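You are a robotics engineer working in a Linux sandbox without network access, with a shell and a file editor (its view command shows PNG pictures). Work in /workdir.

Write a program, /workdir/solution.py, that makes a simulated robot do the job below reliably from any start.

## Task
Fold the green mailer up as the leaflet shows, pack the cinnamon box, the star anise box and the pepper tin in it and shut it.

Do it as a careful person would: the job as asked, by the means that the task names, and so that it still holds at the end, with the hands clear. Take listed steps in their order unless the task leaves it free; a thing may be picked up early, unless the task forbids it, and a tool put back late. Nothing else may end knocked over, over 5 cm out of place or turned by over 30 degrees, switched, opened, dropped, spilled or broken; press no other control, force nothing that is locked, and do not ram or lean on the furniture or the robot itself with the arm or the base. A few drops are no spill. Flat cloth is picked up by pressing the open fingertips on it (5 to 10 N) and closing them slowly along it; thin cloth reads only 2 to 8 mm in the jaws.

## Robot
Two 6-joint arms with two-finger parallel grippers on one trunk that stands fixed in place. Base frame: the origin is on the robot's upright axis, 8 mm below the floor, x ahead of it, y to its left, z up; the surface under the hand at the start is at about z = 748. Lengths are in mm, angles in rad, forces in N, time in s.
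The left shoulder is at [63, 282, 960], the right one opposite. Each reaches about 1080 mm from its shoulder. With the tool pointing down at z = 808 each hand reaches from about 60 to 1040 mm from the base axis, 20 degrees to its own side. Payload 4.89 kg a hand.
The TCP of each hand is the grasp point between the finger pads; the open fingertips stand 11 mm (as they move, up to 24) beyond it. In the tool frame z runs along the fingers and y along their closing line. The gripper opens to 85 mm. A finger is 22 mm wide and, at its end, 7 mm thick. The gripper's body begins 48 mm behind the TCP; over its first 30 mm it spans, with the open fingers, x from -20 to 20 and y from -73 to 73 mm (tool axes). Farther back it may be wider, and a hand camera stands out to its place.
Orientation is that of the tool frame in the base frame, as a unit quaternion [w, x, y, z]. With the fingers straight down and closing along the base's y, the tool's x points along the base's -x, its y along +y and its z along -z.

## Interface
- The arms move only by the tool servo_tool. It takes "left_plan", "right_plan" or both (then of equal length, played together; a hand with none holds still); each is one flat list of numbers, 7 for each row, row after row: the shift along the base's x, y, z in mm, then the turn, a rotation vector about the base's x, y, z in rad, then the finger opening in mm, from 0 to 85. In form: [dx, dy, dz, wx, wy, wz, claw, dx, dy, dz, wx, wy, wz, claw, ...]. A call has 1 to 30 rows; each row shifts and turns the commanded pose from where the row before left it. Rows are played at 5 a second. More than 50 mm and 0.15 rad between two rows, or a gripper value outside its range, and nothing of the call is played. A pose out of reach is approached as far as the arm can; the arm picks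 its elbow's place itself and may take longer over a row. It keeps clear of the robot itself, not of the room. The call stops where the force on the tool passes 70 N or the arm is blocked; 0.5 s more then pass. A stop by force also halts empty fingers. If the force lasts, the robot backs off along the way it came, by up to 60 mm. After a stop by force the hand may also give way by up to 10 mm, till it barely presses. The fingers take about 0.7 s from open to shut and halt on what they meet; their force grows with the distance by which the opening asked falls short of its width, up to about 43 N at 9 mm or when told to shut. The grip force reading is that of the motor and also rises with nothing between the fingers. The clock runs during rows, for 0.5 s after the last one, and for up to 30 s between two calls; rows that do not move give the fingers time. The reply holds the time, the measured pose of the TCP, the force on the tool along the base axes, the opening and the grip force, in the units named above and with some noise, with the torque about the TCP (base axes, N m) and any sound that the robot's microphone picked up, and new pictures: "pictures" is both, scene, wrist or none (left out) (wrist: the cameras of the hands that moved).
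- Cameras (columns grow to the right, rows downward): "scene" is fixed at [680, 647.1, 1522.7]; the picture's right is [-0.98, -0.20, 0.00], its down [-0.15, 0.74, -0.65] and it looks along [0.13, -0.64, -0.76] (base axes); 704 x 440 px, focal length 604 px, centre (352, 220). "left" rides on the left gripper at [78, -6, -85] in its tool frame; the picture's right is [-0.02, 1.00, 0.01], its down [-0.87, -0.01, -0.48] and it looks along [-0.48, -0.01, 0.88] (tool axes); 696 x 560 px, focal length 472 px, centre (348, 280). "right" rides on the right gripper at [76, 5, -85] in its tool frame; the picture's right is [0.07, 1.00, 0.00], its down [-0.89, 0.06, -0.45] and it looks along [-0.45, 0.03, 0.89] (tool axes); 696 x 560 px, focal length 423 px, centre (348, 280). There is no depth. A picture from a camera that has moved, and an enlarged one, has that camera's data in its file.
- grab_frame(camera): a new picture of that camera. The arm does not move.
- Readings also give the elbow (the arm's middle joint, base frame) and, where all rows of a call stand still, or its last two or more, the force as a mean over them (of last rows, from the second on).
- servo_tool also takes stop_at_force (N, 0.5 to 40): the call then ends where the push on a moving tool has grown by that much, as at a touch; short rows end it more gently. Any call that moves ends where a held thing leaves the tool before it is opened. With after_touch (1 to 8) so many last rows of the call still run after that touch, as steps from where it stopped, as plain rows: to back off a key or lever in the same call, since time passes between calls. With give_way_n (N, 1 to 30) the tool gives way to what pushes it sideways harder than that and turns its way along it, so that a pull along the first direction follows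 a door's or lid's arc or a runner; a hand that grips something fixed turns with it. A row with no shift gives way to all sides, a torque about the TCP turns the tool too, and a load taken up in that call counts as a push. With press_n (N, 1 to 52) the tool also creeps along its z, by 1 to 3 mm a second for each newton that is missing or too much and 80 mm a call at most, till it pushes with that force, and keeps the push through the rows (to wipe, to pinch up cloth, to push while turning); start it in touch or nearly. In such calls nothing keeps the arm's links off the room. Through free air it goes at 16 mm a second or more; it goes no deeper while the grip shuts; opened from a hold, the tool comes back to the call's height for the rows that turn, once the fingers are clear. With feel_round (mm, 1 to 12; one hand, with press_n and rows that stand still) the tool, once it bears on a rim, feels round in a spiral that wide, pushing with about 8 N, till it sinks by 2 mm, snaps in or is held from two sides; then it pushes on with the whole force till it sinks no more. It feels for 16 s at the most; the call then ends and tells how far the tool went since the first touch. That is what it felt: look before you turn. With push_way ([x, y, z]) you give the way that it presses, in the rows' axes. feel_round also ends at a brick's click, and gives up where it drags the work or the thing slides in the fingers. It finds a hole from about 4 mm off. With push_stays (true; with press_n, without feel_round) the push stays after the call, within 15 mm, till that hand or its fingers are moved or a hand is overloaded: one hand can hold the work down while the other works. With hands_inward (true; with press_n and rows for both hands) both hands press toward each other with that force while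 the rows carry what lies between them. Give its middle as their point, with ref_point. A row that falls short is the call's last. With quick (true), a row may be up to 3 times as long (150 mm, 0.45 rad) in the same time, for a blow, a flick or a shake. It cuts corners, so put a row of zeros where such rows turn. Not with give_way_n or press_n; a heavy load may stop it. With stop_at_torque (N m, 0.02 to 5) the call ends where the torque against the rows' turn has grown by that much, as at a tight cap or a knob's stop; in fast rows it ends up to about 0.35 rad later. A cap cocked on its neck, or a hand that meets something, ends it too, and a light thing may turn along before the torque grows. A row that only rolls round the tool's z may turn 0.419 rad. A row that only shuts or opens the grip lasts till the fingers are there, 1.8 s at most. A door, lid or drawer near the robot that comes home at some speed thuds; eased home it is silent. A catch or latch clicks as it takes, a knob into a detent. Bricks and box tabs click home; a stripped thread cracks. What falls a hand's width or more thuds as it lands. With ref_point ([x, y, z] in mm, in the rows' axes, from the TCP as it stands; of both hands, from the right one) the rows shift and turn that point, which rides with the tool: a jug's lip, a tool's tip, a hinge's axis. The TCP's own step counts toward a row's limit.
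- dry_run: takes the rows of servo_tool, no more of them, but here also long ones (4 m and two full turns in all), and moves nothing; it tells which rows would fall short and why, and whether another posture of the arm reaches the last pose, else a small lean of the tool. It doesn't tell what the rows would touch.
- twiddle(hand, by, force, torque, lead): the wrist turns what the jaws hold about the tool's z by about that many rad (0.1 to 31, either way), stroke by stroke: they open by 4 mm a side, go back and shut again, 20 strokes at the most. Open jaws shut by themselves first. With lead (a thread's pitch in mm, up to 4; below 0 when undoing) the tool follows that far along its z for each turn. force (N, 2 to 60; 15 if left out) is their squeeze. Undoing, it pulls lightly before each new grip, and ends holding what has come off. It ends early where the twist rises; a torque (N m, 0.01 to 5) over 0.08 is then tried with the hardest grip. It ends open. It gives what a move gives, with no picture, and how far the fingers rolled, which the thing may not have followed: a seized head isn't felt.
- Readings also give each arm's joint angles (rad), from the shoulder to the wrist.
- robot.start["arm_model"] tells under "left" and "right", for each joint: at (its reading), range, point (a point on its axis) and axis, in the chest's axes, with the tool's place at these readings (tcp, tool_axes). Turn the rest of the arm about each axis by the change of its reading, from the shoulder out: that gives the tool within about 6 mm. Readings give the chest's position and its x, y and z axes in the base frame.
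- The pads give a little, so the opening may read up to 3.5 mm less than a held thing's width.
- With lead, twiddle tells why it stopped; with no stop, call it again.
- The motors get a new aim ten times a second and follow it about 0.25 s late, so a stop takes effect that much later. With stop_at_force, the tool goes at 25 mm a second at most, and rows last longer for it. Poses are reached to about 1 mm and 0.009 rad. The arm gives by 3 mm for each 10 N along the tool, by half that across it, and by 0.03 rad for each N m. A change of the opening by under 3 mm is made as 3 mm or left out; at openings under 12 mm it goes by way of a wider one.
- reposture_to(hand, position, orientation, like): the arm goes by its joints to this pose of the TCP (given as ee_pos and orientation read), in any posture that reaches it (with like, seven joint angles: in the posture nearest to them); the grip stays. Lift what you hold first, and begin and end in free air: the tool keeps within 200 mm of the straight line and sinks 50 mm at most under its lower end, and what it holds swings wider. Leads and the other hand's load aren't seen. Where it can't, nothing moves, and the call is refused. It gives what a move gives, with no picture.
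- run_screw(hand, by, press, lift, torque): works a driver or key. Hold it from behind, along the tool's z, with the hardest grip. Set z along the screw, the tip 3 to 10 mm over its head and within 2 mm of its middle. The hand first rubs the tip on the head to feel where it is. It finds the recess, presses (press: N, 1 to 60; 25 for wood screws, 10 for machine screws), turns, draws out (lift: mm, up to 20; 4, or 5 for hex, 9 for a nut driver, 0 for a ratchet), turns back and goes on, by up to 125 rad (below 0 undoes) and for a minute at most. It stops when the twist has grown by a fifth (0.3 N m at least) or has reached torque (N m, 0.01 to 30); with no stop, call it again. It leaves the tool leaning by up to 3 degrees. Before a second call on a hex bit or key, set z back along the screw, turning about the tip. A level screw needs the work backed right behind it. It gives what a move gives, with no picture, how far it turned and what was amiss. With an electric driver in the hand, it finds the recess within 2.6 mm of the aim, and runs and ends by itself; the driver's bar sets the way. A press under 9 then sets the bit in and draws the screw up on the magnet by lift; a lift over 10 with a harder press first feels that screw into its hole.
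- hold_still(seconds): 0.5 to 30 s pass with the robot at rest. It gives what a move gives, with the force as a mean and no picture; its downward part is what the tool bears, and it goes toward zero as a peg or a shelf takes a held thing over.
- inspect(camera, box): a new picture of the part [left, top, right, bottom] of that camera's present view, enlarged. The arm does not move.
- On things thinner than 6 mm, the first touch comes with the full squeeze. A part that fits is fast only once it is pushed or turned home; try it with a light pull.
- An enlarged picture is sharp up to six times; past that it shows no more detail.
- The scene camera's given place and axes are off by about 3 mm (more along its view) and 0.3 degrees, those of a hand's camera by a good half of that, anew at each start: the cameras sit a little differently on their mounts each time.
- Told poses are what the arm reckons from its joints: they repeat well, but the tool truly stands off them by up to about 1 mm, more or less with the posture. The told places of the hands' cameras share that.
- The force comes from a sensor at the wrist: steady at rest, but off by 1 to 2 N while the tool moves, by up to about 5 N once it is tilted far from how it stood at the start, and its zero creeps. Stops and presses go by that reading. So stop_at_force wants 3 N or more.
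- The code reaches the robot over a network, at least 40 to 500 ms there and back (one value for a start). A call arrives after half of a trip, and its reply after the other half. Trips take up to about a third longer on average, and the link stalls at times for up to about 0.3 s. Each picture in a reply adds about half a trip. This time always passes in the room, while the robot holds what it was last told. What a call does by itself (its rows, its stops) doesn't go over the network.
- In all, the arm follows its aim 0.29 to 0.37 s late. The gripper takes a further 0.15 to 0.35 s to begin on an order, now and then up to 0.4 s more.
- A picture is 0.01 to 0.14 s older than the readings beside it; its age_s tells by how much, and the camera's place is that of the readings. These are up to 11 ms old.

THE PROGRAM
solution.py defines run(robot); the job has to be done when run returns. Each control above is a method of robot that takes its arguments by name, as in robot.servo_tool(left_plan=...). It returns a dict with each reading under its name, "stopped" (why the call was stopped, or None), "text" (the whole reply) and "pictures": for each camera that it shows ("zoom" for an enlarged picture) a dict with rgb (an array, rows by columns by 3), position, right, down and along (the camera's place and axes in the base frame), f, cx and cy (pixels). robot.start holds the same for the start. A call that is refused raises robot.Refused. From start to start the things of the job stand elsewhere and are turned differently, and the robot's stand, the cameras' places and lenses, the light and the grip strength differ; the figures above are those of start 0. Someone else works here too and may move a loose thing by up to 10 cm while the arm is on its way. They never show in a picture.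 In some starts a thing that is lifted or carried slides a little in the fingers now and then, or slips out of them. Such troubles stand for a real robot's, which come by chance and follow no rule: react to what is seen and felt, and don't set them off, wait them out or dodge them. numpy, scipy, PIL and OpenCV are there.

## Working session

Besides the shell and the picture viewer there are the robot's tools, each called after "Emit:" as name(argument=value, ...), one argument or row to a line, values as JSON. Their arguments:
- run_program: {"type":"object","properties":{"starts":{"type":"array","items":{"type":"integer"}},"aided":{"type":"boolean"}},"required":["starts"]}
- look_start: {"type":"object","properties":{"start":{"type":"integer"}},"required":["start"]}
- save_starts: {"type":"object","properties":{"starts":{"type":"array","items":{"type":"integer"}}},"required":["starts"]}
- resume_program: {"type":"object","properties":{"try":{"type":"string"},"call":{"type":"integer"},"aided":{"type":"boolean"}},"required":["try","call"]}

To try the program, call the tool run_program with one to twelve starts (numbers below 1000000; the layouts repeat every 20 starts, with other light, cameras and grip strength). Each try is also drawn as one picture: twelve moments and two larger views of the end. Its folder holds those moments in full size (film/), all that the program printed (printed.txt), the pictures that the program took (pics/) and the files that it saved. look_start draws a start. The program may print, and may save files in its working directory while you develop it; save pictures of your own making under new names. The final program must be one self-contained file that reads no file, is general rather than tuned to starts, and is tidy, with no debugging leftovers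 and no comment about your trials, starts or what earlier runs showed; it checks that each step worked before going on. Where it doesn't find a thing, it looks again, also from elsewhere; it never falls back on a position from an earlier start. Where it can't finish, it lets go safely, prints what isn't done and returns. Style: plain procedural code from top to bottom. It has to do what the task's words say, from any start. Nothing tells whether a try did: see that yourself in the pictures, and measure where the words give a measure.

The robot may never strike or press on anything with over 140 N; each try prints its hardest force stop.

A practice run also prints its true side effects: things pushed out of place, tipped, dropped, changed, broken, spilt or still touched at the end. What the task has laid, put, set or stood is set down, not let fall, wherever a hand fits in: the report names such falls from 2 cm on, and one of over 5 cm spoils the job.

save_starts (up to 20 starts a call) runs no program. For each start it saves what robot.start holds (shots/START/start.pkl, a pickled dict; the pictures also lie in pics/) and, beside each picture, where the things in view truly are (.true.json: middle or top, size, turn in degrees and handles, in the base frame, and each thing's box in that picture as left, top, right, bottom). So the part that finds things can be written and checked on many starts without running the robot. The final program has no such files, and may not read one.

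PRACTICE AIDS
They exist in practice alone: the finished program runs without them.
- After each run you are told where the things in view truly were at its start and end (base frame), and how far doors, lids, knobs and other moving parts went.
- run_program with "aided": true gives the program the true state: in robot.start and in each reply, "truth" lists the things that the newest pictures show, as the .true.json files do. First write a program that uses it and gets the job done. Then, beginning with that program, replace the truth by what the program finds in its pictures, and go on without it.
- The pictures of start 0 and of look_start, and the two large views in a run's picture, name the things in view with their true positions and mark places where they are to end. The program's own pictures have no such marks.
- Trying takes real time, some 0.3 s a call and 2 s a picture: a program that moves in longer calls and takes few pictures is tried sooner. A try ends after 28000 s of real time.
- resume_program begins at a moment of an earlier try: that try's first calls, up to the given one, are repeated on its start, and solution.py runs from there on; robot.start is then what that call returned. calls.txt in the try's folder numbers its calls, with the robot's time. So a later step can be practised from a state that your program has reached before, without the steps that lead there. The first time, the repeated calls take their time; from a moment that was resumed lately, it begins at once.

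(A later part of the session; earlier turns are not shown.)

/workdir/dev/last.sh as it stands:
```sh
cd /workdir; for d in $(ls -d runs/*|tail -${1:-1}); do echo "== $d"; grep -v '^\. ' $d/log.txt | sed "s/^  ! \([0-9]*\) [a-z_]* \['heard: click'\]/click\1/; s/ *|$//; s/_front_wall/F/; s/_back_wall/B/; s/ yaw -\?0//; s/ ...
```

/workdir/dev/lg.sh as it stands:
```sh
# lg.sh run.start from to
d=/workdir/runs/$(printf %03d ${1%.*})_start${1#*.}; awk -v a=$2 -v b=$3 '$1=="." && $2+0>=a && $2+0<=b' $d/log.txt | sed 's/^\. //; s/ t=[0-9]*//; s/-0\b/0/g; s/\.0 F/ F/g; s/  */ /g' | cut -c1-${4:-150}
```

Emit:
run_program(
  starts=[100,101,104,109,110,113],
  aided=true,
)

```text
start 100: the program ran to its end; ended at 979 s after 429 calls; force stops 0; side effects: none; picture: runs/048_start100/film.png
truly, at the start (base frame, mm): green mailer middle [637.0, 8.0, 749.0], turned -93.0 degrees; cinnamon box middle [925.0, 139.0, 757.0], turned 80.0 degrees; green mailer inside top [641.0, 8.0, 751.0], turned -93.0 degrees; star anise box middle [873.0, -231.0, 757.0], turned -9.0 degrees; pepper tin middle [761.0, 200.0, 757.0], turned -54.0 degrees; green mailer left inner wall middle [646.0, 187.0, 749.0], turned to 0.0 degrees (shut 90.0, open 0.0); green mailer left wall top middle [644.0, 159.0, 749.0], turned to -0.0 degrees (shut 90.0, open 0.0); green mailer left outer wall middle [643.0, 129.0, 749.0], turned to -0.0 degrees (shut 90.0, open 0.0); green mailer left front ear middle [565.0, 126.0, 749.0], turned to -0.0 degrees (shut 90.0, open 0.0); green mailer left back ear middle [720.0, 118.0, 749.0], turned to 0.0 degrees (shut 90.0, open 0.0); green mailer front wall middle [558.0, 12.0, 749.0], turned to 0.0 degrees (shut 90.0, open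 0.0); green mailer left lid wing middle [798.0, 102.0, 749.0], turned to 0.0 degrees (shut 90.0, open 0.0); green mailer right inner wall middle [627.0, -171.0, 749.0], turned to 0.0 degrees (shut 90.0, open 0.0); green mailer back wall middle [716.0, 4.0, 749.0], turned to -0.0 degrees (shut 90.0, open 0.0); green mailer right wall top middle [629.0, -142.0, 749.0], turned to -0.0 degrees (shut 90.0, open 0.0); green mailer right front ear middle [553.0, -101.0, 749.0], turned to -0.0 degrees (shut 90.0, open 0.0)
truly, at the end (base frame, mm): green mailer left wall top middle [632.0, 99.0, 802.0], turned to 86.7 degrees (shut 90.0, open 0.0); green mailer right wall top middle [639.0, -84.0, 802.0], turned to 86.9 degrees (shut 90.0, open 0.0); green mailer left lid wing middle [634.0, 90.0, 781.0], turned to 92.2 degrees (shut 90.0, open 0.0); green mailer right lid wing middle [640.0, -74.0, 781.0], turned to 92.5 degrees (shut 90.0, open 0.0); green mailer left outer wall middle [632.0, 102.0, 776.0], turned to 89.5 degrees (shut 90.0, open 0.0); green mailer right outer wall middle [639.0, -87.0, 776.0], turned to 89.5 degrees (shut 90.0, open 0.0); green mailer left inner wall middle [633.0, 95.0, 777.0], turned to 92.6 degrees (shut 90.0, open 0.0); green mailer right inner wall middle [639.0, -80.0, 777.0], turned to 92.3 degrees (shut 90.0, open 0.0); green mailer lid middle [636.0, 8.0, 800.0], turned to 90.8 degrees (shut 90.0, open 0.0); green mailer front wall middle [583.0, 6.0, 775.0], turned to 89.3 degrees (shut 90.0, open 0.0); green mailer tuck flap middle [586.0, 6.0, 776.0], turned to 88.7 degrees (shut 90.0, open 0.0); green mailer back wall middle [688.0, 9.0, 776.0], turned to 91.1 degrees (shut 90.0, open 0.0)
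truly, parts that move: green mailer left inner wall turns from 90 (shut) to 0 (open) degrees: 0 at the start, 0 to 109.7 on the way, 92.6 at the end; green mailer left wall top turns from 90 (shut) to 0 (open) degrees: -0 at the start, -0.4 to 98.4 on the way, 86.7 at the end; green mailer left outer wall turns from 90 (shut) to 0 (open) degrees: -0 at the start, -0 to 91.3 on the way, 89.5 at the end; green mailer left front ear turns from 90 (shut) to 0 (open) degrees: -0 at the start, -7.8 to 171.4 on the way, 89.4 at the end; green mailer left back ear turns from 90 (shut) to 0 (open) degrees: 0 at the start, -37.8 to 172 on the way, 89.5 at the end; green mailer front wall turns from 90 (shut) to 0 (open) degrees: 0 at the start, 0 to 140.1 on the way, 89.3 at the end; green mailer left lid wing turns from 90 (shut) to 0 (open) degrees: 0 at the start, 0 to 172 on the way, 92.2 at the end; green mailer right inner wall turns from 90 (shut) to 0 (open) degrees: 0 at the start, 0 to 99.6 on the way, 92.3 at the end

start 101: the program ran to its end; ended at 1151 s after 461 calls; force stops 0; side effects: none; picture: runs/048_start101/film.png
truly, at the start (base frame, mm): green mailer middle [675.0, -47.0, 737.0], turned 58.0 degrees; cinnamon box middle [544.0, 247.0, 743.0], turned -175.0 degrees; green mailer inside top [671.0, -44.0, 738.0], turned 58.0 degrees; star anise box middle [827.0, -248.0, 745.0], turned -85.0 degrees; pepper tin middle [691.0, 184.0, 744.0], turned 67.0 degrees; green mailer right lid wing middle [590.0, 127.0, 737.0], turned to 0.0 degrees (shut 90.0, open 0.0); green mailer left inner wall middle [579.0, -201.0, 737.0], turned to 0.0 degrees (shut 90.0, open 0.0); green mailer left wall top middle [594.0, -176.0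, 737.0], turned to -0.0 degrees (shut 90.0, open 0.0); green mailer left outer wall middle [611.0, -150.0, 737.0], turned to -0.0 degrees (shut 90.0, open 0.0); green mailer left front ear middle [683.0, -187.0, 737.0], turned to -0.0 degrees (shut 90.0, open 0.0); green mailer tuck flap middle [470.0, 81.0, 737.0], turned to -0.0 degrees (shut 90.0, open 0.0); green mailer left back ear middle [546.0, -100.0, 737.0], turned to 0.0 degrees (shut 90.0, open 0.0); green mailer right back ear middle [667.0, 93.0, 737.0], turned to 0.0 degrees (shut 90.0, open 0.0); green mailer lid middle [536.0, 40.0, 737.0], turned to -0.0 degrees (shut 90.0, open 0.0); green mailer front wall middle [745.0, -91.0, 737.0], turned to 0.0 degrees (shut 90.0, open 0.0); green mailer left lid wing middle [482.0, -46.0, 737.0], turned to 0.0 degrees (shut 90.0, open 0.0)
truly, at the end (base frame, mm): green mailer right wall top middle [560.0, -113.0, 791.0], turned to 92.3 degrees (shut 90.0, open 0.0); green mailer left wall top middle [563.0, 68.0, 791.0], turned to 91.9 degrees (shut 90.0, open 0.0); green mailer right lid wing middle [561.0, -104.0, 770.0], turned to 93.3 degrees (shut 90.0, open 0.0); green mailer left lid wing middle [564.0, 58.0, 770.0], turned to 93.6 degrees (shut 90.0, open 0.0); green mailer right outer wall middle [560.0, -116.0, 764.0], turned to 89.5 degrees (shut 90.0, open 0.0); green mailer left outer wall middle [563.0, 71.0, 764.0], turned to 89.5 degrees (shut 90.0, open 0.0); green mailer right inner wall middle [560.0, -109.0, 765.0], turned to 87.0 degrees (shut 90.0, open 0.0); green mailer left inner wall middle [563.0, 64.0, 765.0], turned to 87.3 degrees (shut 90.0, open 0.0); green mailer lid middle [562.0, -23.0, 790.0], turned to 90.7 degrees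 (shut 90.0, open 0.0); green mailer front wall middle [506.0, -22.0, 764.0], turned to 89.3 degrees (shut 90.0, open 0.0); green mailer tuck flap middle [509.0, -22.0, 764.0], turned to 88.8 degrees (shut 90.0, open 0.0); green mailer back wall middle [616.0, -24.0, 764.0], turned to 91.2 degrees (shut 90.0, open 0.0)
truly, parts that move: green mailer right lid wing turns from 90 (shut) to 0 (open) degrees: 0 at the start, 0 to 172 on the way, 93.3 at the end; green mailer left inner wall turns from 90 (shut) to 0 (open) degrees: 0 at the start, 0 to 109.1 on the way, 87.3 at the end; green mailer left wall top turns from 90 (shut) to 0 (open) degrees: -0 at the start, -0.4 to 95.1 on the way, 91.9 at the end; green mailer left outer wall turns from 90 (shut) to 0 (open) degrees: -0 at the start, -0.1 to 90.7 on the way, 89.5 at the end; green mailer left front ear turns from 90 (shut) to 0 (open) degrees: -0 at the start, -11.1 to 171.8 on the way, 89.5 at the end; green mailer tuck flap turns from 90 (shut) to 0 (open) degrees: -0 at the start, -0.1 to 121.9 on the way, 88.8 at the end; green mailer left back ear turns from 90 (shut) to 0 (open) degrees: 0 at the start, -19.8 to 172 on the way, 89.5 at the end; green mailer right back ear turns from 90 (shut) to 0 (open) degrees: 0 at the start, -19.8 to 172 on the way, 89.5 at the end

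start 104: the program ran to its end; ended at 178 s after 81 calls; force stops 0; side effects: none; picture: runs/048_start104/film.png
truly, at the start (base frame, mm): green mailer middle [421.0, 63.0, 735.0], turned -81.0 degrees; cinnamon box middle [483.0, 298.0, 743.0], turned 33.0 degrees; green mailer inside top [425.0, 64.0, 737.0], turned -81.0 degrees; star anise box middle [474.0, -241.0, 742.0], turned -34.0 degrees; pepper tin middle [335.0, 376.0, 743.0], turned 0.0 degrees; green mailer right inner wall middle [449.0, -111.0, 735.0], turned to -0.0 degrees (shut 90.0, open 0.0); green mailer right back ear middle [514.0, -31.0, 735.0], turned to 0.0 degrees (shut 90.0, open 0.0); green mailer right wall top middle [444.0, -82.0, 735.0], turned to -0.0 degrees (shut 90.0, open 0.0); green mailer right outer wall middle [439.0, -52.0, 735.0], turned to -0.0 degrees (shut 90.0, open 0.0); green mailer right lid wing middle [590.0, -9.0, 735.0], turned to 0.0 degrees (shut 90.0, open 0.0); green mailer right front ear middle [362.0, -56.0, 735.0], turned to -0.0 degrees (shut 90.0, open 0.0); green mailer back wall middle [499.0, 75.0, 735.0], turned to -0.0 degrees (shut 90.0, open 0.0); green mailer lid middle [574.0, 87.0, 735.0], turned to -0.0 degrees (shut 90.0, open 0.0); green mailer tuck flap middle [647.0, 99.0, 735.0], turned to -0.0 degrees (shut 90.0, open 0.0); green mailer front wall middle [344.0, 51.0, 735.0], turned to 0.0 degrees (shut 90.0, open 0.0); mailer leaflet middle [809.0, 82.0, 866.0], turned -84.0 degrees
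truly, at the end (base frame, mm): green mailer middle [421.0, 63.0, 735.0], turned -81.0 degrees; cinnamon box middle [483.0, 298.0, 743.0], turned 33.0 degrees; green mailer inside top [425.0, 64.0, 737.0], turned -81.0 degrees; star anise box middle [474.0, -241.0, 742.0], turned -34.0 degrees; pepper tin middle [335.0, 376.0, 743.0], turned 0.0 degrees; green mailer left inner wall middle [394.0, 237.0, 735.0], turned to -0.0 degrees (shut 90.0, open 0.0); green mailer left wall top middle [398.0, 208.0, 735.0], turned to -0.0 degrees (shut 90.0, open 0.0); green mailer right front ear middle [362.0, -55.0, 735.0], turned to -0.0 degrees (shut 90.0, open 0.0); green mailer left outer wall middle [403.0, 178.0, 735.0], turned to 0.0 degrees (shut 90.0, open 0.0); green mailer left front ear middle [328.0, 157.0, 735.0], turned to 0.0 degrees (shut 90.0, open 0.0); green mailer right wall top middle [444.0, -82.0, 735.0], turned to -0.0 degrees (shut 90.0, open 0.0); green mailer right inner wall middle [449.0, -111.0, 735.0], turned to -0.0 degrees (shut 90.0, open 0.0); green mailer right outer wall middle [439.0, -52.0, 735.0], turned to 0.0 degrees (shut 90.0, open 0.0); green mailer left back ear middle [480.0, 181.0, 735.0], turned to 0.0 degrees (shut 90.0, open 0.0); green mailer front wall middle [344.0, 51.0, 735.0], turned to 0.0 degrees (shut 90.0, open 0.0); green mailer right back ear middle [514.0, -31.0, 735.0], turned to 0.0 degrees (shut 90.0, open 0.0)
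truly, parts that move: green mailer right inner wall turns from 90 (shut) to 0 (open) degrees: -0 at the start, -0 to -0 on the way, -0 at the end; green mailer right back ear turns from 90 (shut) to 0 (open) degrees: 0 at the start, 0 to 0 on the way, 0 at the end; green mailer right wall top turns from 90 (shut) to 0 (open) degrees: -0 at the start, -0 to -0 on the way, -0 at the end; green mailer right outer wall turns from 90 (shut) to 0 (open) degrees: -0 at the start, -0 to -0 on the way, 0 at the end; green mailer right lid wing turns from 90 (shut) to 0 (open) degrees: 0 at the start, 0 to 0 on the way, 0 at the end; green mailer right front ear turns from 90 (shut) to 0 (open) degrees: -0 at the start, -0 to -0 on the way, -0 at the end; green mailer back wall turns from 90 (shut) to 0 (open) degrees: -0 at the start, -0 to -0 on the way, 0 at the end; green mailer lid turns from 90 (shut) to 0 (open) degrees: -0 at the start, -0 to -0 on the way, -0 at the end
Trouble in trying to find the mailer and the spices: a pose is out of reach
Trouble in trying to find the mailer and the spices: a pose is out of reach
Trouble in trying to find the mailer and the spices: a pose is out of reach
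Stopped, since the tries to find the mailer and the spices failed. Not done: find the mailer and the spices, lift the front wall, crease the back wall, raise the lid, make room for the hands, stand the back wall up, stand the front wall up, fold the right ears in, fold the left ears in, lift the left side, raise the left side, roll and lock the left side, lift the right side, raise the right side, roll and lock the right side, pack the star anise box, pack the pepper tin, pack the cinnamon box, fold the right wing, fold the tuck flap, fold the left wing, shut the lid

start 109: the program ran to its end; ended at 986 s after 454 calls; force stops 0; side effects: none; picture: runs/048_start109/film.png
truly, at the start (base frame, mm): green mailer middle [584.0, 18.0, 732.0], turned -100.0 degrees; cinnamon box middle [738.0, 213.0, 739.0], turned 139.0 degrees; green mailer inside top [589.0, 18.0, 733.0], turned -100.0 degrees; star anise box middle [603.0, 369.0, 739.0], turned 61.0 degrees; pepper tin middle [618.0, -360.0, 739.0], turned 90.0 degrees; green mailer right lid wing middle [731.0, -110.0, 732.0], turned to 0.0 degrees (shut 90.0, open 0.0); green mailer right inner wall middle [551.0, -165.0, 732.0], turned to -0.0 degrees (shut 90.0, open 0.0); green mailer right back ear middle [646.0, -104.0, 732.0], turned to 0.0 degrees (shut 90.0, open 0.0); green mailer right wall top middle [557.0, -133.0, 732.0], turned to -0.0 degrees (shut 90.0, open 0.0); green mailer right outer wall middle [563.0, -100.0, 732.0], turned to -0.0 degrees (shut 90.0, open 0.0); mailer leaflet middle [955.0, -123.0, 863.0], turned -103.0 degrees; green mailer left inner wall middle [618.0, 202.0, 732.0], turned to -0.0 degrees (shut 90.0, open 0.0); green mailer left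 wall top middle [612.0, 170.0, 732.0], turned to -0.0 degrees (shut 90.0, open 0.0); green mailer lid middle [749.0, -11.0, 732.0], turned to -0.0 degrees (shut 90.0, open 0.0); green mailer back wall middle [668.0, 3.0, 732.0], turned to -0.0 degrees (shut 90.0, open 0.0); green mailer right front ear middle [484.0, -74.0, 732.0], turned to -0.0 degrees (shut 90.0, open 0.0)
truly, at the end (base frame, mm): green mailer left wall top middle [583.0, 101.0, 792.0], turned to 93.0 degrees (shut 90.0, open 0.0); green mailer right wall top middle [593.0, -71.0, 792.0], turned to 92.7 degrees (shut 90.0, open 0.0); green mailer left lid wing middle [585.0, 91.0, 768.0], turned to 93.3 degrees (shut 90.0, open 0.0); green mailer left outer wall middle [583.0, 104.0, 762.0], turned to 89.6 degrees (shut 90.0, open 0.0); green mailer left inner wall middle [584.0, 97.0, 763.0], turned to 86.4 degrees (shut 90.0, open 0.0); green mailer right lid wing middle [594.0, -62.0, 768.0], turned to 92.2 degrees (shut 90.0, open 0.0); green mailer right outer wall middle [593.0, -74.0, 762.0], turned to 89.6 degrees (shut 90.0, open 0.0); green mailer right inner wall middle [593.0, -67.0, 763.0], turned to 86.7 degrees (shut 90.0, open 0.0); green mailer lid middle [589.0, 15.0, 790.0], turned to 91.5 degrees (shut 90.0, open 0.0); green mailer front wall middle [534.0, 12.0, 762.0], turned to 89.4 degrees (shut 90.0, open 0.0); green mailer tuck flap middle [537.0, 12.0, 761.0], turned to 88.1 degrees (shut 90.0, open 0.0); green mailer back wall middle [641.0, 18.0, 762.0], turned to 91.0 degrees (shut 90.0, open 0.0)
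truly, parts that move: green mailer right lid wing turns from 90 (shut) to 0 (open) degrees: 0 at the start, -0.2 to 172 on the way, 92.2 at the end; green mailer right inner wall turns from 90 (shut) to 0 (open) degrees: -0 at the start, -0 to 109.5 on the way, 86.7 at the end; green mailer right back ear turns from 90 (shut) to 0 (open) degrees: 0 at the start, -42.8 to 172 on the way, 89.5 at the end; green mailer right wall top turns from 90 (shut) to 0 (open) degrees: -0 at the start, -0 to 97.9 on the way, 92.7 at the end; green mailer right outer wall turns from 90 (shut) to 0 (open) degrees: -0 at the start, -0 to 91 on the way, 89.6 at the end; green mailer left inner wall turns from 90 (shut) to 0 (open) degrees: -0 at the start, -0 to 98.6 on the way, 86.4 at the end; green mailer left wall top turns from 90 (shut) to 0 (open) degrees: -0 at the start, -0.4 to 98.4 on the way, 93 at the end; green mailer lid turns from 90 (shut) to 0 (open) degrees: -0 at the start, -27.6 to 91.5 on the way, 91.5 at the end

start 110: the program ran to its end; ended at 178 s after 91 calls; force stops 0; side effects: none; picture: runs/048_start110/film.png
truly, at the start (base frame, mm): green mailer middle [795.0, 31.0, 732.0], turned -70.0 degrees; cinnamon box middle [718.0, 309.0, 741.0], turned 61.0 degrees; green mailer inside top [799.0, 32.0, 734.0], turned -70.0 degrees; star anise box middle [828.0, 237.0, 739.0], turned 37.0 degrees; pepper tin middle [752.0, -267.0, 741.0], turned 130.0 degrees; green mailer left inner wall middle [736.0, 192.0, 732.0], turned to -0.0 degrees (shut 90.0, open 0.0); green mailer left wall top middle [746.0, 165.0, 732.0], turned to -0.0 degrees (shut 90.0, open 0.0); green mailer left front ear middle [689.0, 103.0, 732.0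], turned to -0.0 degrees (shut 90.0, open 0.0); green mailer left outer wall middle [757.0, 137.0, 732.0], turned to -0.0 degrees (shut 90.0, open 0.0); green mailer left back ear middle [830.0, 155.0, 732.0], turned to 0.0 degrees (shut 90.0, open 0.0); green mailer right front ear middle [761.0, -93.0, 732.0], turned to -0.0 degrees (shut 90.0, open 0.0); green mailer front wall middle [724.0, 5.0, 732.0], turned to 0.0 degrees (shut 90.0, open 0.0); green mailer left lid wing middle [905.0, 171.0, 732.0], turned to 0.0 degrees (shut 90.0, open 0.0)
truly, at the end (base frame, mm): green mailer middle [795.0, 31.0, 732.0], turned -70.0 degrees; cinnamon box middle [781.0, 340.0, 741.0], turned 180.0 degrees; green mailer inside top [799.0, 32.0, 734.0], turned -70.0 degrees; star anise box middle [838.0, 430.0, 739.0], turned 0.0 degrees; pepper tin middle [838.0, -375.0, 741.0], turned 130.0 degrees; green mailer left inner wall middle [736.0, 192.0, 732.0], turned to 0.0 degrees (shut 90.0, open 0.0); green mailer left front ear middle [689.0, 103.0, 732.0], turned to -0.0 degrees (shut 90.0, open 0.0); green mailer left wall top middle [746.0, 165.0, 732.0], turned to 0.0 degrees (shut 90.0, open 0.0); green mailer right front ear middle [761.0, -93.0, 732.0], turned to 0.0 degrees (shut 90.0, open 0.0); green mailer left outer wall middle [757.0, 137.0, 732.0], turned to 0.0 degrees (shut 90.0, open 0.0); green mailer front wall middle [724.0, 5.0, 732.0], turned to 0.0 degrees (shut 90.0, open 0.0); green mailer left back ear middle [830.0, 155.0, 732.0], turned to 0.0 degrees (shut 90.0, open 0.0); green mailer right outer wall middle [834.0, -75.0, 732.0], turned to -0.0 degrees (shut 90.0, open 0.0); green mailer right wall top middle [844.0, -104.0, 732.0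], turned to -0.0 degrees (shut 90.0, open 0.0); green mailer right inner wall middle [854.0, -131.0, 732.0], turned to -0.0 degrees (shut 90.0, open 0.0); green mailer left lid wing middle [905.0, 171.0, 732.0], turned to 0.0 degrees (shut 90.0, open 0.0)
truly, parts that move: green mailer left inner wall turns from 90 (shut) to 0 (open) degrees: -0 at the start, -0 to -0 on the way, 0 at the end; green mailer left wall top turns from 90 (shut) to 0 (open) degrees: -0 at the start, -0 to -0 on the way, 0 at the end; green mailer left front ear turns from 90 (shut) to 0 (open) degrees: -0 at the start, -0 to -0 on the way, -0 at the end; green mailer left outer wall turns from 90 (shut) to 0 (open) degrees: -0 at the start, -0 to -0 on the way, 0 at the end; green mailer left back ear turns from 90 (shut) to 0 (open) degrees: 0 at the start, 0 to 0 on the way, 0 at the end; green mailer right front ear turns from 90 (shut) to 0 (open) degrees: -0 at the start, -0 to -0 on the way, 0 at the end; green mailer front wall turns from 90 (shut) to 0 (open) degrees: 0 at the start, 0 to 0 on the way, 0 at the end; green mailer left lid wing turns from 90 (shut) to 0 (open) degrees: 0 at the start, 0 to 0 on the way, 0 at the end
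Trouble in trying to lift the front wall: a pose is out of reach
Trouble in drawing the right hand back: a pose is out of reach
Trouble in trying to lift the front wall: a pose is out of reach
Trouble in drawing the right hand back: a pose is out of reach
Trouble in trying to lift the front wall: a pose is out of reach
Trouble in drawing the right hand back: a pose is out of reach
Stopped, since the tries to lift the front wall failed. Not done: lift the front wall, crease the back wall, raise the lid, make room for the hands, stand the back wall up, stand the front wall up, fold the right ears in, fold the left ears in, lift the left side, raise the left side, roll and lock the left side, lift the right side, raise the right side, roll and lock the right side, pack the star anise box, pack the pepper tin, pack the cinnamon box, fold the right wing, fold the tuck flap, fold the left wing, shut the lid

start 113: the program ran to its end; ended at 980 s after 456 calls; force stops 0; side effects: none; picture: runs/048_start113/film.png
truly, at the start (base frame, mm): green mailer middle [665.0, 73.0, 739.0], turned -104.0 degrees; cinnamon box middle [724.0, -356.0, 747.0], turned -151.0 degrees; green mailer inside top [669.0, 73.0, 741.0], turned -104.0 degrees; star anise box middle [573.0, 270.0, 747.0], turned 45.0 degrees; pepper tin middle [758.0, 295.0, 747.0], turned -114.0 degrees; green mailer right inner wall middle [623.0, -93.0, 739.0], turned to -0.0 degrees (shut 90.0, open 0.0); green mailer right wall top middle [630.0, -65.0, 739.0], turned to -0.0 degrees (shut 90.0, open 0.0); green mailer right front ear middle [566.0, -9.0, 739.0], turned to -0.0 degrees (shut 90.0, open 0.0); green mailer right outer wall middle [638.0, -35.0, 739.0],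 turned to -0.0 degrees (shut 90.0, open 0.0); green mailer left front ear middle [617.0, 193.0, 739.0], turned to -0.0 degrees (shut 90.0, open 0.0); green mailer right back ear middle [713.0, -46.0, 739.0], turned to 0.0 degrees (shut 90.0, open 0.0); green mailer left inner wall middle [707.0, 240.0, 739.0], turned to -0.0 degrees (shut 90.0, open 0.0); green mailer left wall top middle [700.0, 212.0, 739.0], turned to -0.0 degrees (shut 90.0, open 0.0); green mailer left outer wall middle [692.0, 182.0, 739.0], turned to -0.0 degrees (shut 90.0, open 0.0); green mailer front wall middle [591.0, 92.0, 739.0], turned to 0.0 degrees (shut 90.0, open 0.0); green mailer right lid wing middle [790.0, -54.0, 739.0], turned to 0.0 degrees (shut 90.0, open 0.0)
truly, at the end (base frame, mm): green mailer right wall top middle [666.0, -62.0, 793.0], turned to 86.9 degrees (shut 90.0, open 0.0); green mailer left wall top middle [665.0, 102.0, 793.0], turned to 86.8 degrees (shut 90.0, open 0.0); green mailer right outer wall middle [666.0, -65.0, 766.0], turned to 89.5 degrees (shut 90.0, open 0.0); green mailer right lid wing middle [667.0, -53.0, 772.0], turned to 92.4 degrees (shut 90.0, open 0.0); green mailer right inner wall middle [666.0, -58.0, 767.0], turned to 92.4 degrees (shut 90.0, open 0.0); green mailer left outer wall middle [665.0, 106.0, 766.0], turned to 89.5 degrees (shut 90.0, open 0.0); green mailer left lid wing middle [667.0, 93.0, 772.0], turned to 92.7 degrees (shut 90.0, open 0.0); green mailer left inner wall middle [665.0, 99.0, 767.0], turned to 92.4 degrees (shut 90.0, open 0.0); green mailer lid middle [666.0, 20.0, 791.0], turned to 91.5 degrees (shut 90.0, open 0.0); green mailer front wall middle [615.0, 20.0, 766.0], turned to 89.4 degrees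 (shut 90.0, open 0.0); green mailer tuck flap middle [618.0, 20.0, 765.0], turned to 88.0 degrees (shut 90.0, open 0.0); green mailer back wall middle [715.0, 20.0, 766.0], turned to 91.1 degrees (shut 90.0, open 0.0)
truly, parts that move: green mailer right inner wall turns from 90 (shut) to 0 (open) degrees: -0 at the start, -0 to 100.2 on the way, 92.4 at the end; green mailer right wall top turns from 90 (shut) to 0 (open) degrees: -0 at the start, -0 to 98.2 on the way, 86.9 at the end; green mailer right front ear turns from 90 (shut) to 0 (open) degrees: -0 at the start, -11.6 to 172 on the way, 89.4 at the end; green mailer right outer wall turns from 90 (shut) to 0 (open) degrees: -0 at the start, -0.1 to 90.9 on the way, 89.5 at the end; green mailer left front ear turns from 90 (shut) to 0 (open) degrees: -0 at the start, -11.6 to 171.2 on the way, 89.4 at the end; green mailer right back ear turns from 90 (shut) to 0 (open) degrees: 0 at the start, -37.5 to 172 on the way, 89.4 at the end; green mailer left inner wall turns from 90 (shut) to 0 (open) degrees: -0 at the start, -0 to 100.7 on the way, 92.4 at the end; green mailer left wall top turns from 90 (shut) to 0 (open) degrees: -0 at the start, -0.4 to 98.3 on the way, 86.8 at the end
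```

```bash
cd /workdir && sh dev/last.sh 6 | cut -c1-1300; sh dev/lg.sh 48.104 14 32; sh dev/lg.sh 48.110 76 91; cat dev/kin.py | head -70; cat dev/smoke.py
```

```text
== runs/048_start100
prepare @0  | site 638 8 abH [94.5 52.6 52.1] off [ 0.5  0.1 -1.  -1.4];priseF @59 fw=29;creaseB @75 fw=46 bw=27;raise_lid @95 bw=46;make_room @107;standB @111 bw=150 lbe=-18 rbe=-18 |bw 90/150;standF @126 fw=84 bw=90;fold_ears 1 @140 bw=80 rbe=94 rfe=94;fold_ears -1 @157 bw=68 lbe=96 lfe=93;prise_side -1 @175 liw=22;raise_side -1 @193 low=40;click232;roll_side -1 @211 fw=90 bw=90 low=88 lbe=89 liw=84 lwt=95;prise_side 1 @240 riw=24;raise_side 1 @258 row=40;click293;roll_side 1 @276 rbe=90 rfe=89 riw=84 rwt=95 row=90;pack star @305  | lies 46 17 11 yaw 1 aim 45 20;pack pepp @325  | lies -47 24 11 aim -48 24;pack cinn @345  | lies -1 4 11 aim -1 4;fold_wing 1 @365 rlw=93;fold_flap @379 liw=92 lwt=87 riw=92 rwt=87 tf=49;fold_wing -1 @396 llw=92;shut_lid @410 l=91 tf=89;end t=978;
== runs/048_start101
prepare @0  | site 563 -20 abH [94.1 55.5 54.6] off [ 0.6  0.  -0.7 -1.4];priseF @60 fw=29;creaseB @94 fw=48 bw=27;raise_lid @114 bw=45;make_room @126;standB @141 bw=145 l=-8 lbe=-8 rbe=-8 |bw 82/145;standF @156 fw=84 bw=84;fold_ears 1 @170 bw=73 rbe=96 rfe=94;fold_ears -1 @187 bw=65 lbe=97 lfe=93;prise_side -1 @204 liw=25 | err 2 0 0 ;raise_side -1 @222 low=40;click262;roll_side -1 @240 fw=90 bw=88 low=90 lbe=89 liw=87 lwt=92;prise_side 1 @270 riw=26;raise_side 1 @289 row=42;click324;roll_side 1 @307 rbe=90 rfe=90 riw=85 rwt=94 row=89;pack star @336  | lies 44 21 11 yaw 1 aim 45 23;pack pepp @356  | lies -48 26 10 aim -47 27;pack cinn @376  | lies 0 6 9 aim 1 4;fold_wing 1 @396 l=-0 rlw=93;fold_flap @411 tf=53;fold_wing -1 @428 llw=94;shut_lid @442 l=91 tf=89 | err 2 -1 0 ;end t=1149;
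== runs/048_start104
  ! 21 pick ["left hand out of reach, approached as far as the arm can: row 6 (row 6: the arm would meet the robot's body; short by 35.0 mm and 0.0 rad)"]
  EXC RuntimeError('a pose is out of reach') prepare:1186 put_aside:790 pick:726 move:244;prepare @0  | site 426 20 abH [89.3 51.3 53.7] off [ 0.8  0.3 -0.5 -1.3]
  ! 48 pick ["left hand out of reach, approached as far as the arm can: row 6 (row 6: the arm would meet the robot's body; short by 36.0 mm and 0.0 rad)"]
  EXC RuntimeError('a pose is out of reach') prepare:1186 put_aside:790 pick:726 move:244;prepare AGAIN @27  | site 426 20 abH [89.4 51.4 53.8] off [ 0.9  0.4 -0.4 -1.2]
  ! 75 pick ["left hand out of reach, approached as far as the arm can: row 6 (row 6: the arm would meet the robot's body; short by 35.0 mm and 0.0 rad)"]
  EXC RuntimeError('a pose is out of reach') prepare:1186 put_aside:790 pick:726 move:244;prepare AGAIN AGAIN @54  | site 426 20 abH [89.3 51.3 53.7] off [ 0.8  0.3 -0.5 -1.5];end t=177;
== runs/048_start109
prepare @0  | site 590 12 abH [90.  53.9 60.6] off [ 1.   0.4 -0.3 -1.1];priseF @46 fw=29;creaseB @72 fw=45 bw=26;raise_lid @92 bw=44;make_room @104 fw=50;standB @119 bw=152 lbe=-22 rbe=-22 |bw 92/152;standF @134 fw=85 bw=91;fold_ears 1 @148 bw=77 rbe=95 rfe=93;fold_ears -1 @166 bw=67 lbe=95 lfe=92;prise_side -1 @183 liw=20;raise_side -1 @200 low=42;click234;roll_side -1 @218 bw=91 lbe=89 liw=85 lwt=95 low=89;prise_side 1 @247 riw=20;raise_side 1 @265 row=42;click305;roll_side 1 @283 rbe=89 riw=85 rwt=95 row=89
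  ! 322 pack stopped in row 9 (left hand): the held thing left the tool; the commanded pose is now the measured one;pack star @313  | lies 44 23 10 yaw 1 aim 44 21;pack pepp @346  | lies -45 22 10 aim -46 24;pack cinn @366  | lies 0 6 10 yaw 1 aim 1 4;fold_wing 1 @390 rlw=92;fold_flap @404 tf=53;fold_wing -1 @421 llw=93;shut_lid @435 l=92 tf=88;end t=985;
== runs/048_start110
prepare @0  | site 739 20 abH [87.1 50.  52.8] off [ 1.1  0.5 -0.5 -1.2]
  ! 65 slide_to_site ['right hand out of reach, approached as far as the arm can: row 9 (row 9: joint 3 at its end (1 is at the shoulder); short by 41.0 mm and 0.087 rad)
  EXC RuntimeError('a pose is out of reach') priseF:858 slide_to_site:645 move:244
  ! 67 withdraw ['right hand out of reach, approached as far as the arm can: row 4 (row 4: joint 3 at its end (1 is at the shoulder); short by 10.0 mm and 0.0 rad)'];priseF @64
  ! 74 slide_to_site ['right hand out of reach, approached as far as the arm can: row 8 (row 8: joint 3 at its end (1 is at the shoulder); short by 3.0 mm and 0.0 rad)']
  EXC RuntimeError('a pose is out of reach') priseF:858 slide_to_site:645 move:244
  ! 76 withdraw ['right hand out of reach, approached as far as the arm can: row 4 (row 4: joint 3 at its end (1 is at the shoulder); short by 10.0 mm and 0.0 rad)'];priseF AGAIN @73
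  ! 83 slide_to_site ['right hand out of reach, approached as far as the arm can: row 9 (row 9: joint 3 at its end (1 is at the shoulder); short by 40.0 mm and 0.087 rad)
  EXC RuntimeError('a pose is out of reach') priseF:858 slide_to_site:645 move:244
  ! 85 withdraw ['right hand out of reach, approached as far as the arm can: row 4 (row 4: joint 3 at its end (1 is at the shoulder); short by 9.0 mm and 0.0 rad)'];priseF AGAIN AGAIN @82;end t=178;
== runs/048_start113
prepare @0  | site 669 20 abH [86.  50.6 53.1] off [ 1.   0.6 -0.7 -0.8];priseF @46 fw=29;creaseB @79 fw=46 bw=14 |fw 60/46 bw 1/14;creaseB AGAIN @99 bw=19;raise_lid @119 bw=47;make_room @131;standB @135 bw=150 lbe=-18 rbe=-18 |bw 91/150;standF @151 fw=85 bw=90;fold_ears 1 @166 bw=75 rbe=95 rfe=93;fold_ears -1 @183 bw=68 lbe=95 lfe=92;prise_side -1 @200 liw=25;raise_side -1 @218 low=41;click255;roll_side -1 @236 fw=91 bw=91 low=90 lbe=89 liw=85 lwt=94;prise_side 1 @267 riw=25;raise_side 1 @284 row=41;click319;roll_side 1 @302 row=90 rbe=91 riw=85 rwt=94;pack star @331  | lies 42 18 11 yaw -1 aim 43 17;pack pepp @351  | lies -42 21 11 aim -44 20;pack cinn @371  | lies 1 3 11 yaw -1 aim 1 4;fold_wing 1 @391 rlw=92;fold_flap @406 liw=92 lwt=87 riw=92 rwt=87 tf=48;fold_wing -1 @423 llw=93;shut_lid @437 l=91 tf=89;end t=979;
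14 look:2 R[85 -8 120] w0 F[-1 0 -1] L[-84 18 120] w0 F[0 0 0] box 0 0 0
15 look:6 R[153 -82 269] w85 F[0 0 -1] L[-174 -30 268] w85 F[-1 0 0] box 0 0 0
18 go_over:3 R[313 -71 288] w85 F[0 -1 0] box 0 0 0
19 go_over:3 L[-321 -22 159] w85 F[-1 0 0] box 0 0 0
21 pick:16 L[-323 -37 74] w68.3 F[0 0 1] box 0 0 0
22 withdraw:8 L[-323 -38 78] w80.4 F[0 0 1] box 0 0 0
23 withdraw:9 L[-324 -43 148] w80.4 F[-1 0 0] box 0 0 0
24 look:2 R[313 -71 288] w85 F[0 0 0] L[-324 -43 147] w80.4 F[-1 0 0] box 0 0 0
25 look:6 R[153 -81 268] w85 F[0 0 0] L[-174 -31 268] w85 F[0 0 0] box 0 0 0
28 survey:10 R[-43 200 338] w85 F[0 0 1] L[-43 -200 338] w85 F[1 -1 0] box 9 -63 99
31 survey:16 R[236 4 268] w85 F[0 -1 0] L[-101 58 268] w85 F[0 0 0] box 0 2 0
76 withdraw:9 R[108 77 107] w12 F[0 0 0] box -1 -1 0
77 withdraw:8 L[-128 94 78] w12 F[1 0 1] box -1 -1 0
78 withdraw:9 L[-154 93 143] w12 F[1 1 0] box -1 -1 0
79 look:2 R[108 77 107] w12 F[0 0 0] L[-154 93 143] w12 F[1 1 0] box -1 -1 0
80 look:6 R[96 -192 224] w85 F[0 1 -1] L[-204 -83 224] w85 F[1 0 0] box -1 -1 0
83 slide_to_site:17 R[118 81 78] w0 F[0 -1 0] L[-121 117 62] w0 F[1 0 1] box 0 -1 0
84 withdraw:8 R[119 81 79] w12 F[0 -1 0] box 0 -1 0
85 withdraw:9 R[110 77 103] w12 F[0 -1 0] box 0 -1 0
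86 withdraw:8 L[-121 117 62] w12 F[0 0 1] box 0 -1 0
87 withdraw:9 L[-147 117 127] w12 F[1 1 0] box 0 -1 0
88 look:2 R[110 77 103] w12 F[0 -1 0] L[-147 116 128] w12 F[1 1 0] box 0 -1 0
89 look:6 R[97 -191 224] w85 F[0 1 -1] L[-202 -84 224] w84.8 F[1 0 1] box 0 -1 0
import numpy as np, pickle
from scipy.spatial.transform import Rotation as Rot
AM=pickle.load(open('/workdir/shots/0/start.pkl','rb'))['arm_model']
CH=np.array([0,0,960.]); IDX=[0,1,3,4,5,6]
def rv(w):
    t=np.linalg.norm(w)
    if t<1e-12: return np.eye(3)
    k=w/t; K=np.array([[0,-k[2],k[1]],[k[2],0,-k[0]],[-k[1],k[0],0]]); return np.eye(3)+np.sin(t)*K+(1-np.cos(t))*K@K
def fk(h,q):
    m=AM[h]; R=np.eye(3); t=CH.copy(); pts=[];axs=[]
    for j,i in enumerate(IDX):
        p=np.array(m['point'][i]); ax=np.array(m['axis'][i]); pts.append(R@p+t); axs.append(R@ax)
        Q=rv(ax*(q[j]-m['at'][i])); t=t+R@(p-Q@p); R=R@Q
    return R@np.array(m['tcp'])+t, R@np.array(m['tool_axes']).T, np.array(pts), np.array(axs)
def ik(h,p,R,q=None):
    m=AM[h]; lo,hi=np.array(m['range'])[IDX].T
    q=np.array(m['at'])[IDX] if q is None else q.copy()
    for it in range(120):
        c,Rc,pts,axs=fk(h,q)
        e=np.r_[(p-c)/300,Rot.from_matrix(R@Rc.T).as_rotvec()]
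        if np.linalg.norm(e)<1e-4: return q,True
        J=np.vstack([np.cross(axs,c-pts).T/300,axs.T])
        d=np.linalg.solve(J.T@J+1e-4*np.eye(6),J.T@e); d*=min(1,0.2/np.abs(d).max()); q=np.clip(q+d,lo,hi)
    return q,False
def tiplen(w): return 11+np.sqrt(57.5**2-(37-(85-w)/2)**2)-44
def hand_boxes(w):
    T=tiplen(w); o=w/2; L=[]
    for s in (1,-1):
        def add(n,x,y0,y1,z0,z1): L.append((n,[-x,min(s*y0,s*y1),z0],[x,max(s*y0,s*y1),z1]))
        add('pad',11,o,o+6.5,T-37,T); add('back',8,o+6,o+12.5,T-43,T-6); add('knuckle',14,o+2,o+29,T-56,T-42)
        top=60+4*w/85
        for k in range(4):
            z1=T-56+(-72-(T-56))*k/4; z0=T-56+(-72-(T-56))*(k+1)/4
            add('link',20,max(2,o+2-(o-5)*(k+1)/3),max(o+29+(top-o-29)*min(1,(k+1.6)/4),o+29+(top-o-29)*k/4),z0,z1)
    L+=[('palm',[-20,-43,-103],[20,43,-65]),('palm',[-15,-22,-70],[15,22,-48]),('drv',[-13,-50-18*w/85,-78-17*w/85],[13,50+18*w/85,-65]),('body',[-38,-24,-200],[38,24,-102]),('body',[-24,-38,-200],[24,38,-102]),('box',[-55,-18,-121],[-29,18,-83]),('cam',[64,-20,-118],[102,20,-83]),('stalk',[38,-9,-130],[70,9,-104])]
    return L
def boxpts(lo,hi,step=7):
    g=[np.linspace(l,u,max(2,int((u-l)/step)+2)) for l,u in zip(lo,hi)]
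    P=np.stack(np.meshgrid(*g),-1).reshape(-1,3); return P[((P==lo)|(P==hi)).any(1)]
_c={}
def hand_pts(w):
    k=round(w)
    if k not in _c:
        L=hand_boxes(k); ps=[boxpts(np.array(l,float),np.array(u,float)) for n,l,u in L]
        _c[k]=(np.vstack(ps),np.concatenate([[n]*len(p) for (n,_,_),p in zip(L,ps)]))
    return _c[k]
def dist_to_hand(P,pose,skip=()):
    Q=(P-pose[0])@pose[1]; best=(1e9,'',0)
    for n,l,u in hand_boxes(pose[2]):
        if n in skip: continue
        d=np.maximum(np.array(l)-Q,Q-np.array(u)); d=np.linalg.norm(np.maximum(d,0),axis=1)+np.minimum(d.max(1),0)
        i=d.argmin()
        if d[i]<best[0]: best=(d[i],n,i)
    return best
def hands_gap(A,Bp):
    P,n=hand_pts(A[2]); d=dist_to_hand(P@A[1].T+A[0],Bp); return round(float(d[0]),1),str(n[d[2]]),d[1]
def arm_balls(h,q):
    c,R,p,ax=fk(h,q); z=R[:,2]; w3=c-242*z; u=(w3-p[4])/100
    seg=[(c-110*z,c-265*z,43),(w3,p[4]-25*u,43),(p[4],p[3],45),(p[3],p[2],48),(p[2],p[1]+(p[2]-p[0]),62)]
    return np.vstack([np.c_[np.linspace(s,e,12),[r]*12] for s,e,r in seg])
def arms_gap(ql,qr):
    A=arm_balls('left',ql);Bb=arm_balls('right',qr)
    return (np.linalg.norm(A[:,None,:3]-Bb[None,:,:3],axis=2)-A[:,None,3]-Bb[None,:,3]).min()
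def lowest(pose,skip=('pad','back')):
    P,n=hand_pts(pose[2]); z=(P@pose[1].T+pose[0])[:,2]+1e3*np.isin(n,skip); return round(float(z.min()),1),str(n[z.argmin()])
"""Runs the program on a physics-free stand-in: catches Python errors, IK trouble, low arms and hand collisions."""
import sys,glob; sys.path.insert(0,'/workdir/dev')
exec(compile(''.join(open(f).read() for f in sorted(glob.glob('/workdir/src/*.py'))),'/workdir/solution.py','exec'))
import kin; from truth import truth,start
class Robot:
    class Refused(Exception): pass
    def __init__(s,n):
        s.start=start(n); T=truth(n); m=T['green mailer']; s.z=m['foot_top_z'][0]; link['reply']=s.start; s.pose={h:measured(h) for h in SIDES}; s.t=0; s.calls=0; s.pics=0
        s.box=dict(x=m['centre'][0],y=m['centre'][1],z=s.z,yaw=m['yaw'],a=m['size'][0]/2,b=m['size'][1]/2,H=57); s.follow=False; s.held={}
        s.items={k:dict(x=T[k]['centre'][0],y=T[k]['centre'][1],z=s.z,yaw=T[k]['yaw'],length=T[k]['size'][0],width=T[k]['size'][1],height=18) for k in LOOKS}
        s.q={h:np.array(s.start[SIDES[h]+'_joint angles'])[kin.IDX] for h in SIDES}; s.worst={}
    def reply(s,stopped=None):
        r=dict(text='heard: click',stopped=stopped,time=s.t,pictures={})
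        for h,n in SIDES.items():
            p,R,w=s.pose[h]; low=(p+R[:,2]*finger_length(w))[2]-extent(R,-Z)
            f=[0,0,3*max(0,s.z+3-low)]
            r.update({n+'_ee_pos':p,n+'_orientation':np.roll(Rotation.from_matrix(R).as_quat(),1),n+'_gripper_width':s.items[s.held[h][0]]['width'] if h in s.held else max(w,2.9),n+'_ft_force':f,n+'_mean force':f,n+'_grasp_force':15*(h in s.held)})
        return r
    def hold_still(s,seconds): s.t+=seconds; return s.reply()
    def note(s,k,v,lim):
        fr=sys._getframe(2)
        while fr.f_code.co_name in ('move','call','carry'): fr=fr.f_back
        key=(k,fr.f_back.f_code.co_name+'>'+fr.f_code.co_name)
        if v<lim and v<s.worst.get(key,(1e9,))[0]: s.worst[key]=(round(v),fr.f_lineno-fr.f_code.co_firstlineno)
    def servo_tool(s,stop_at_force=None,**k):
        plans={h:np.reshape(k[n+'_plan'],(-1,7)) for h,n in SIDES.items() if n+'_plan' in k}; s.calls+=1; s.t+=.8
        for i in range(len(next(iter(plans.values())))):
            s.t+=.2
            for h,P in plans.items():
                r=P[i]; assert np.linalg.norm(r[:3])<=50 and np.linalg.norm(r[3:6])<=.15 and 0<=r[6]<=85 and len(P)<=30,r
                p,R,w=s.pose[h]=(s.pose[h][0]+r[:3],Rotation.from_rotvec(r[3:6]).as_matrix()@s.pose[h][1],r[6]); tip=p+R[:,2]*finger_length(w); yaw=np.degrees(np.arctan2(R[1,1],R[0,1]))
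                if h in s.held:
                    n,off,dy=s.held[h]; it=s.items[n]; it['x'],it['y'],it['z']=p+R@off; it['yaw']=yaw+dy
                    if w>it['width']: del s.held[h]; it['z']=s.z
                else:
                    for n,it in s.items.items():
                        if np.linalg.norm(tip-frame(it)[0])<32 and 15<w<it['width']: s.held[h]=(n,(frame(it)[0]-p)@R,it['yaw']-yaw)
                if r[:6].any() and (i%2 or i==len(P)-1):
                    s.q[h],ok=kin.ik(SIDES[h],p,R,s.q[h]); s.note('ik',ok,1); A=kin.arm_balls(SIDES[h],s.q[h]); s.note('low',(A[:,2]-A[:,3]).min()-s.z,30)
                    if not ok: s.q[h]=np.array(s.start[SIDES[h]+'_joint angles'])[kin.IDX]
                    g=kin.arms_gap(s.q[-1],s.q[1]); s.note('arms',g,20)
                    if g<150: s.note('hands',kin.hands_gap(s.pose[1],s.pose[-1])[0],12)
                if stop_at_force and (s.items[s.held[h][0]]['z']<s.z if h in s.held else tip[2]-extent(R,-Z)<s.z+3 and w<1): return s.reply('touch')
        if sys._getframe(3).f_code.co_name in ('slide_to_site','prise'): s.follow=True
        return s.reply()
    def grab_frame(s,camera):
        h=1 if camera=='right' else -1; p0=s.start['pictures'][camera]; keep=link['reply']; link['reply']=s.start; c0,R0,_=measured(h); link['reply']=keep; p,R,w=s.pose[h]; Q=R@R0.T; s.pics+=1
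        pic=dict(p0,position=p+Q@(p0['position']-c0),**{k:Q@p0[k] for k in ('right','down','along')}); c=dict(pic,camera='x',axes=np.column_stack([pic[k] for k in ('right','down','along')]))
        im=np.full((560,696,3),130,np.uint8)
        im[silhouette([project(c,f) for f in mailer_faces(box if s.follow else s.box)],(560,696))>0]=(55,95,60)
        for n,it in s.items.items(): im[silhouette([project(c,f) for f in (tin_faces if n==TIN else carton_faces)(it)],(560,696))>0]={TIN:(200,200,200),ANISE:(160,50,45),CINNAMON:(190,145,40)}[n]
        pic['rgb']=im; return dict(s.reply(),pictures={camera:pic})
for n in sys.argv[1:]:
    box.clear(); spices.clear(); r=Robot(n); run(r)
    print(n,'t=%.0f calls=%d pics=%d end %.0f %.0f'%(r.t,r.calls,r.pics,box['x'],box['y']),*['%s %s:%d=%d;'%(*k,v[1],v[0]) for k,v in r.worst.items() if k[1]!='prise_front_wall>prise' or k[0]!='hands'][:8])
```

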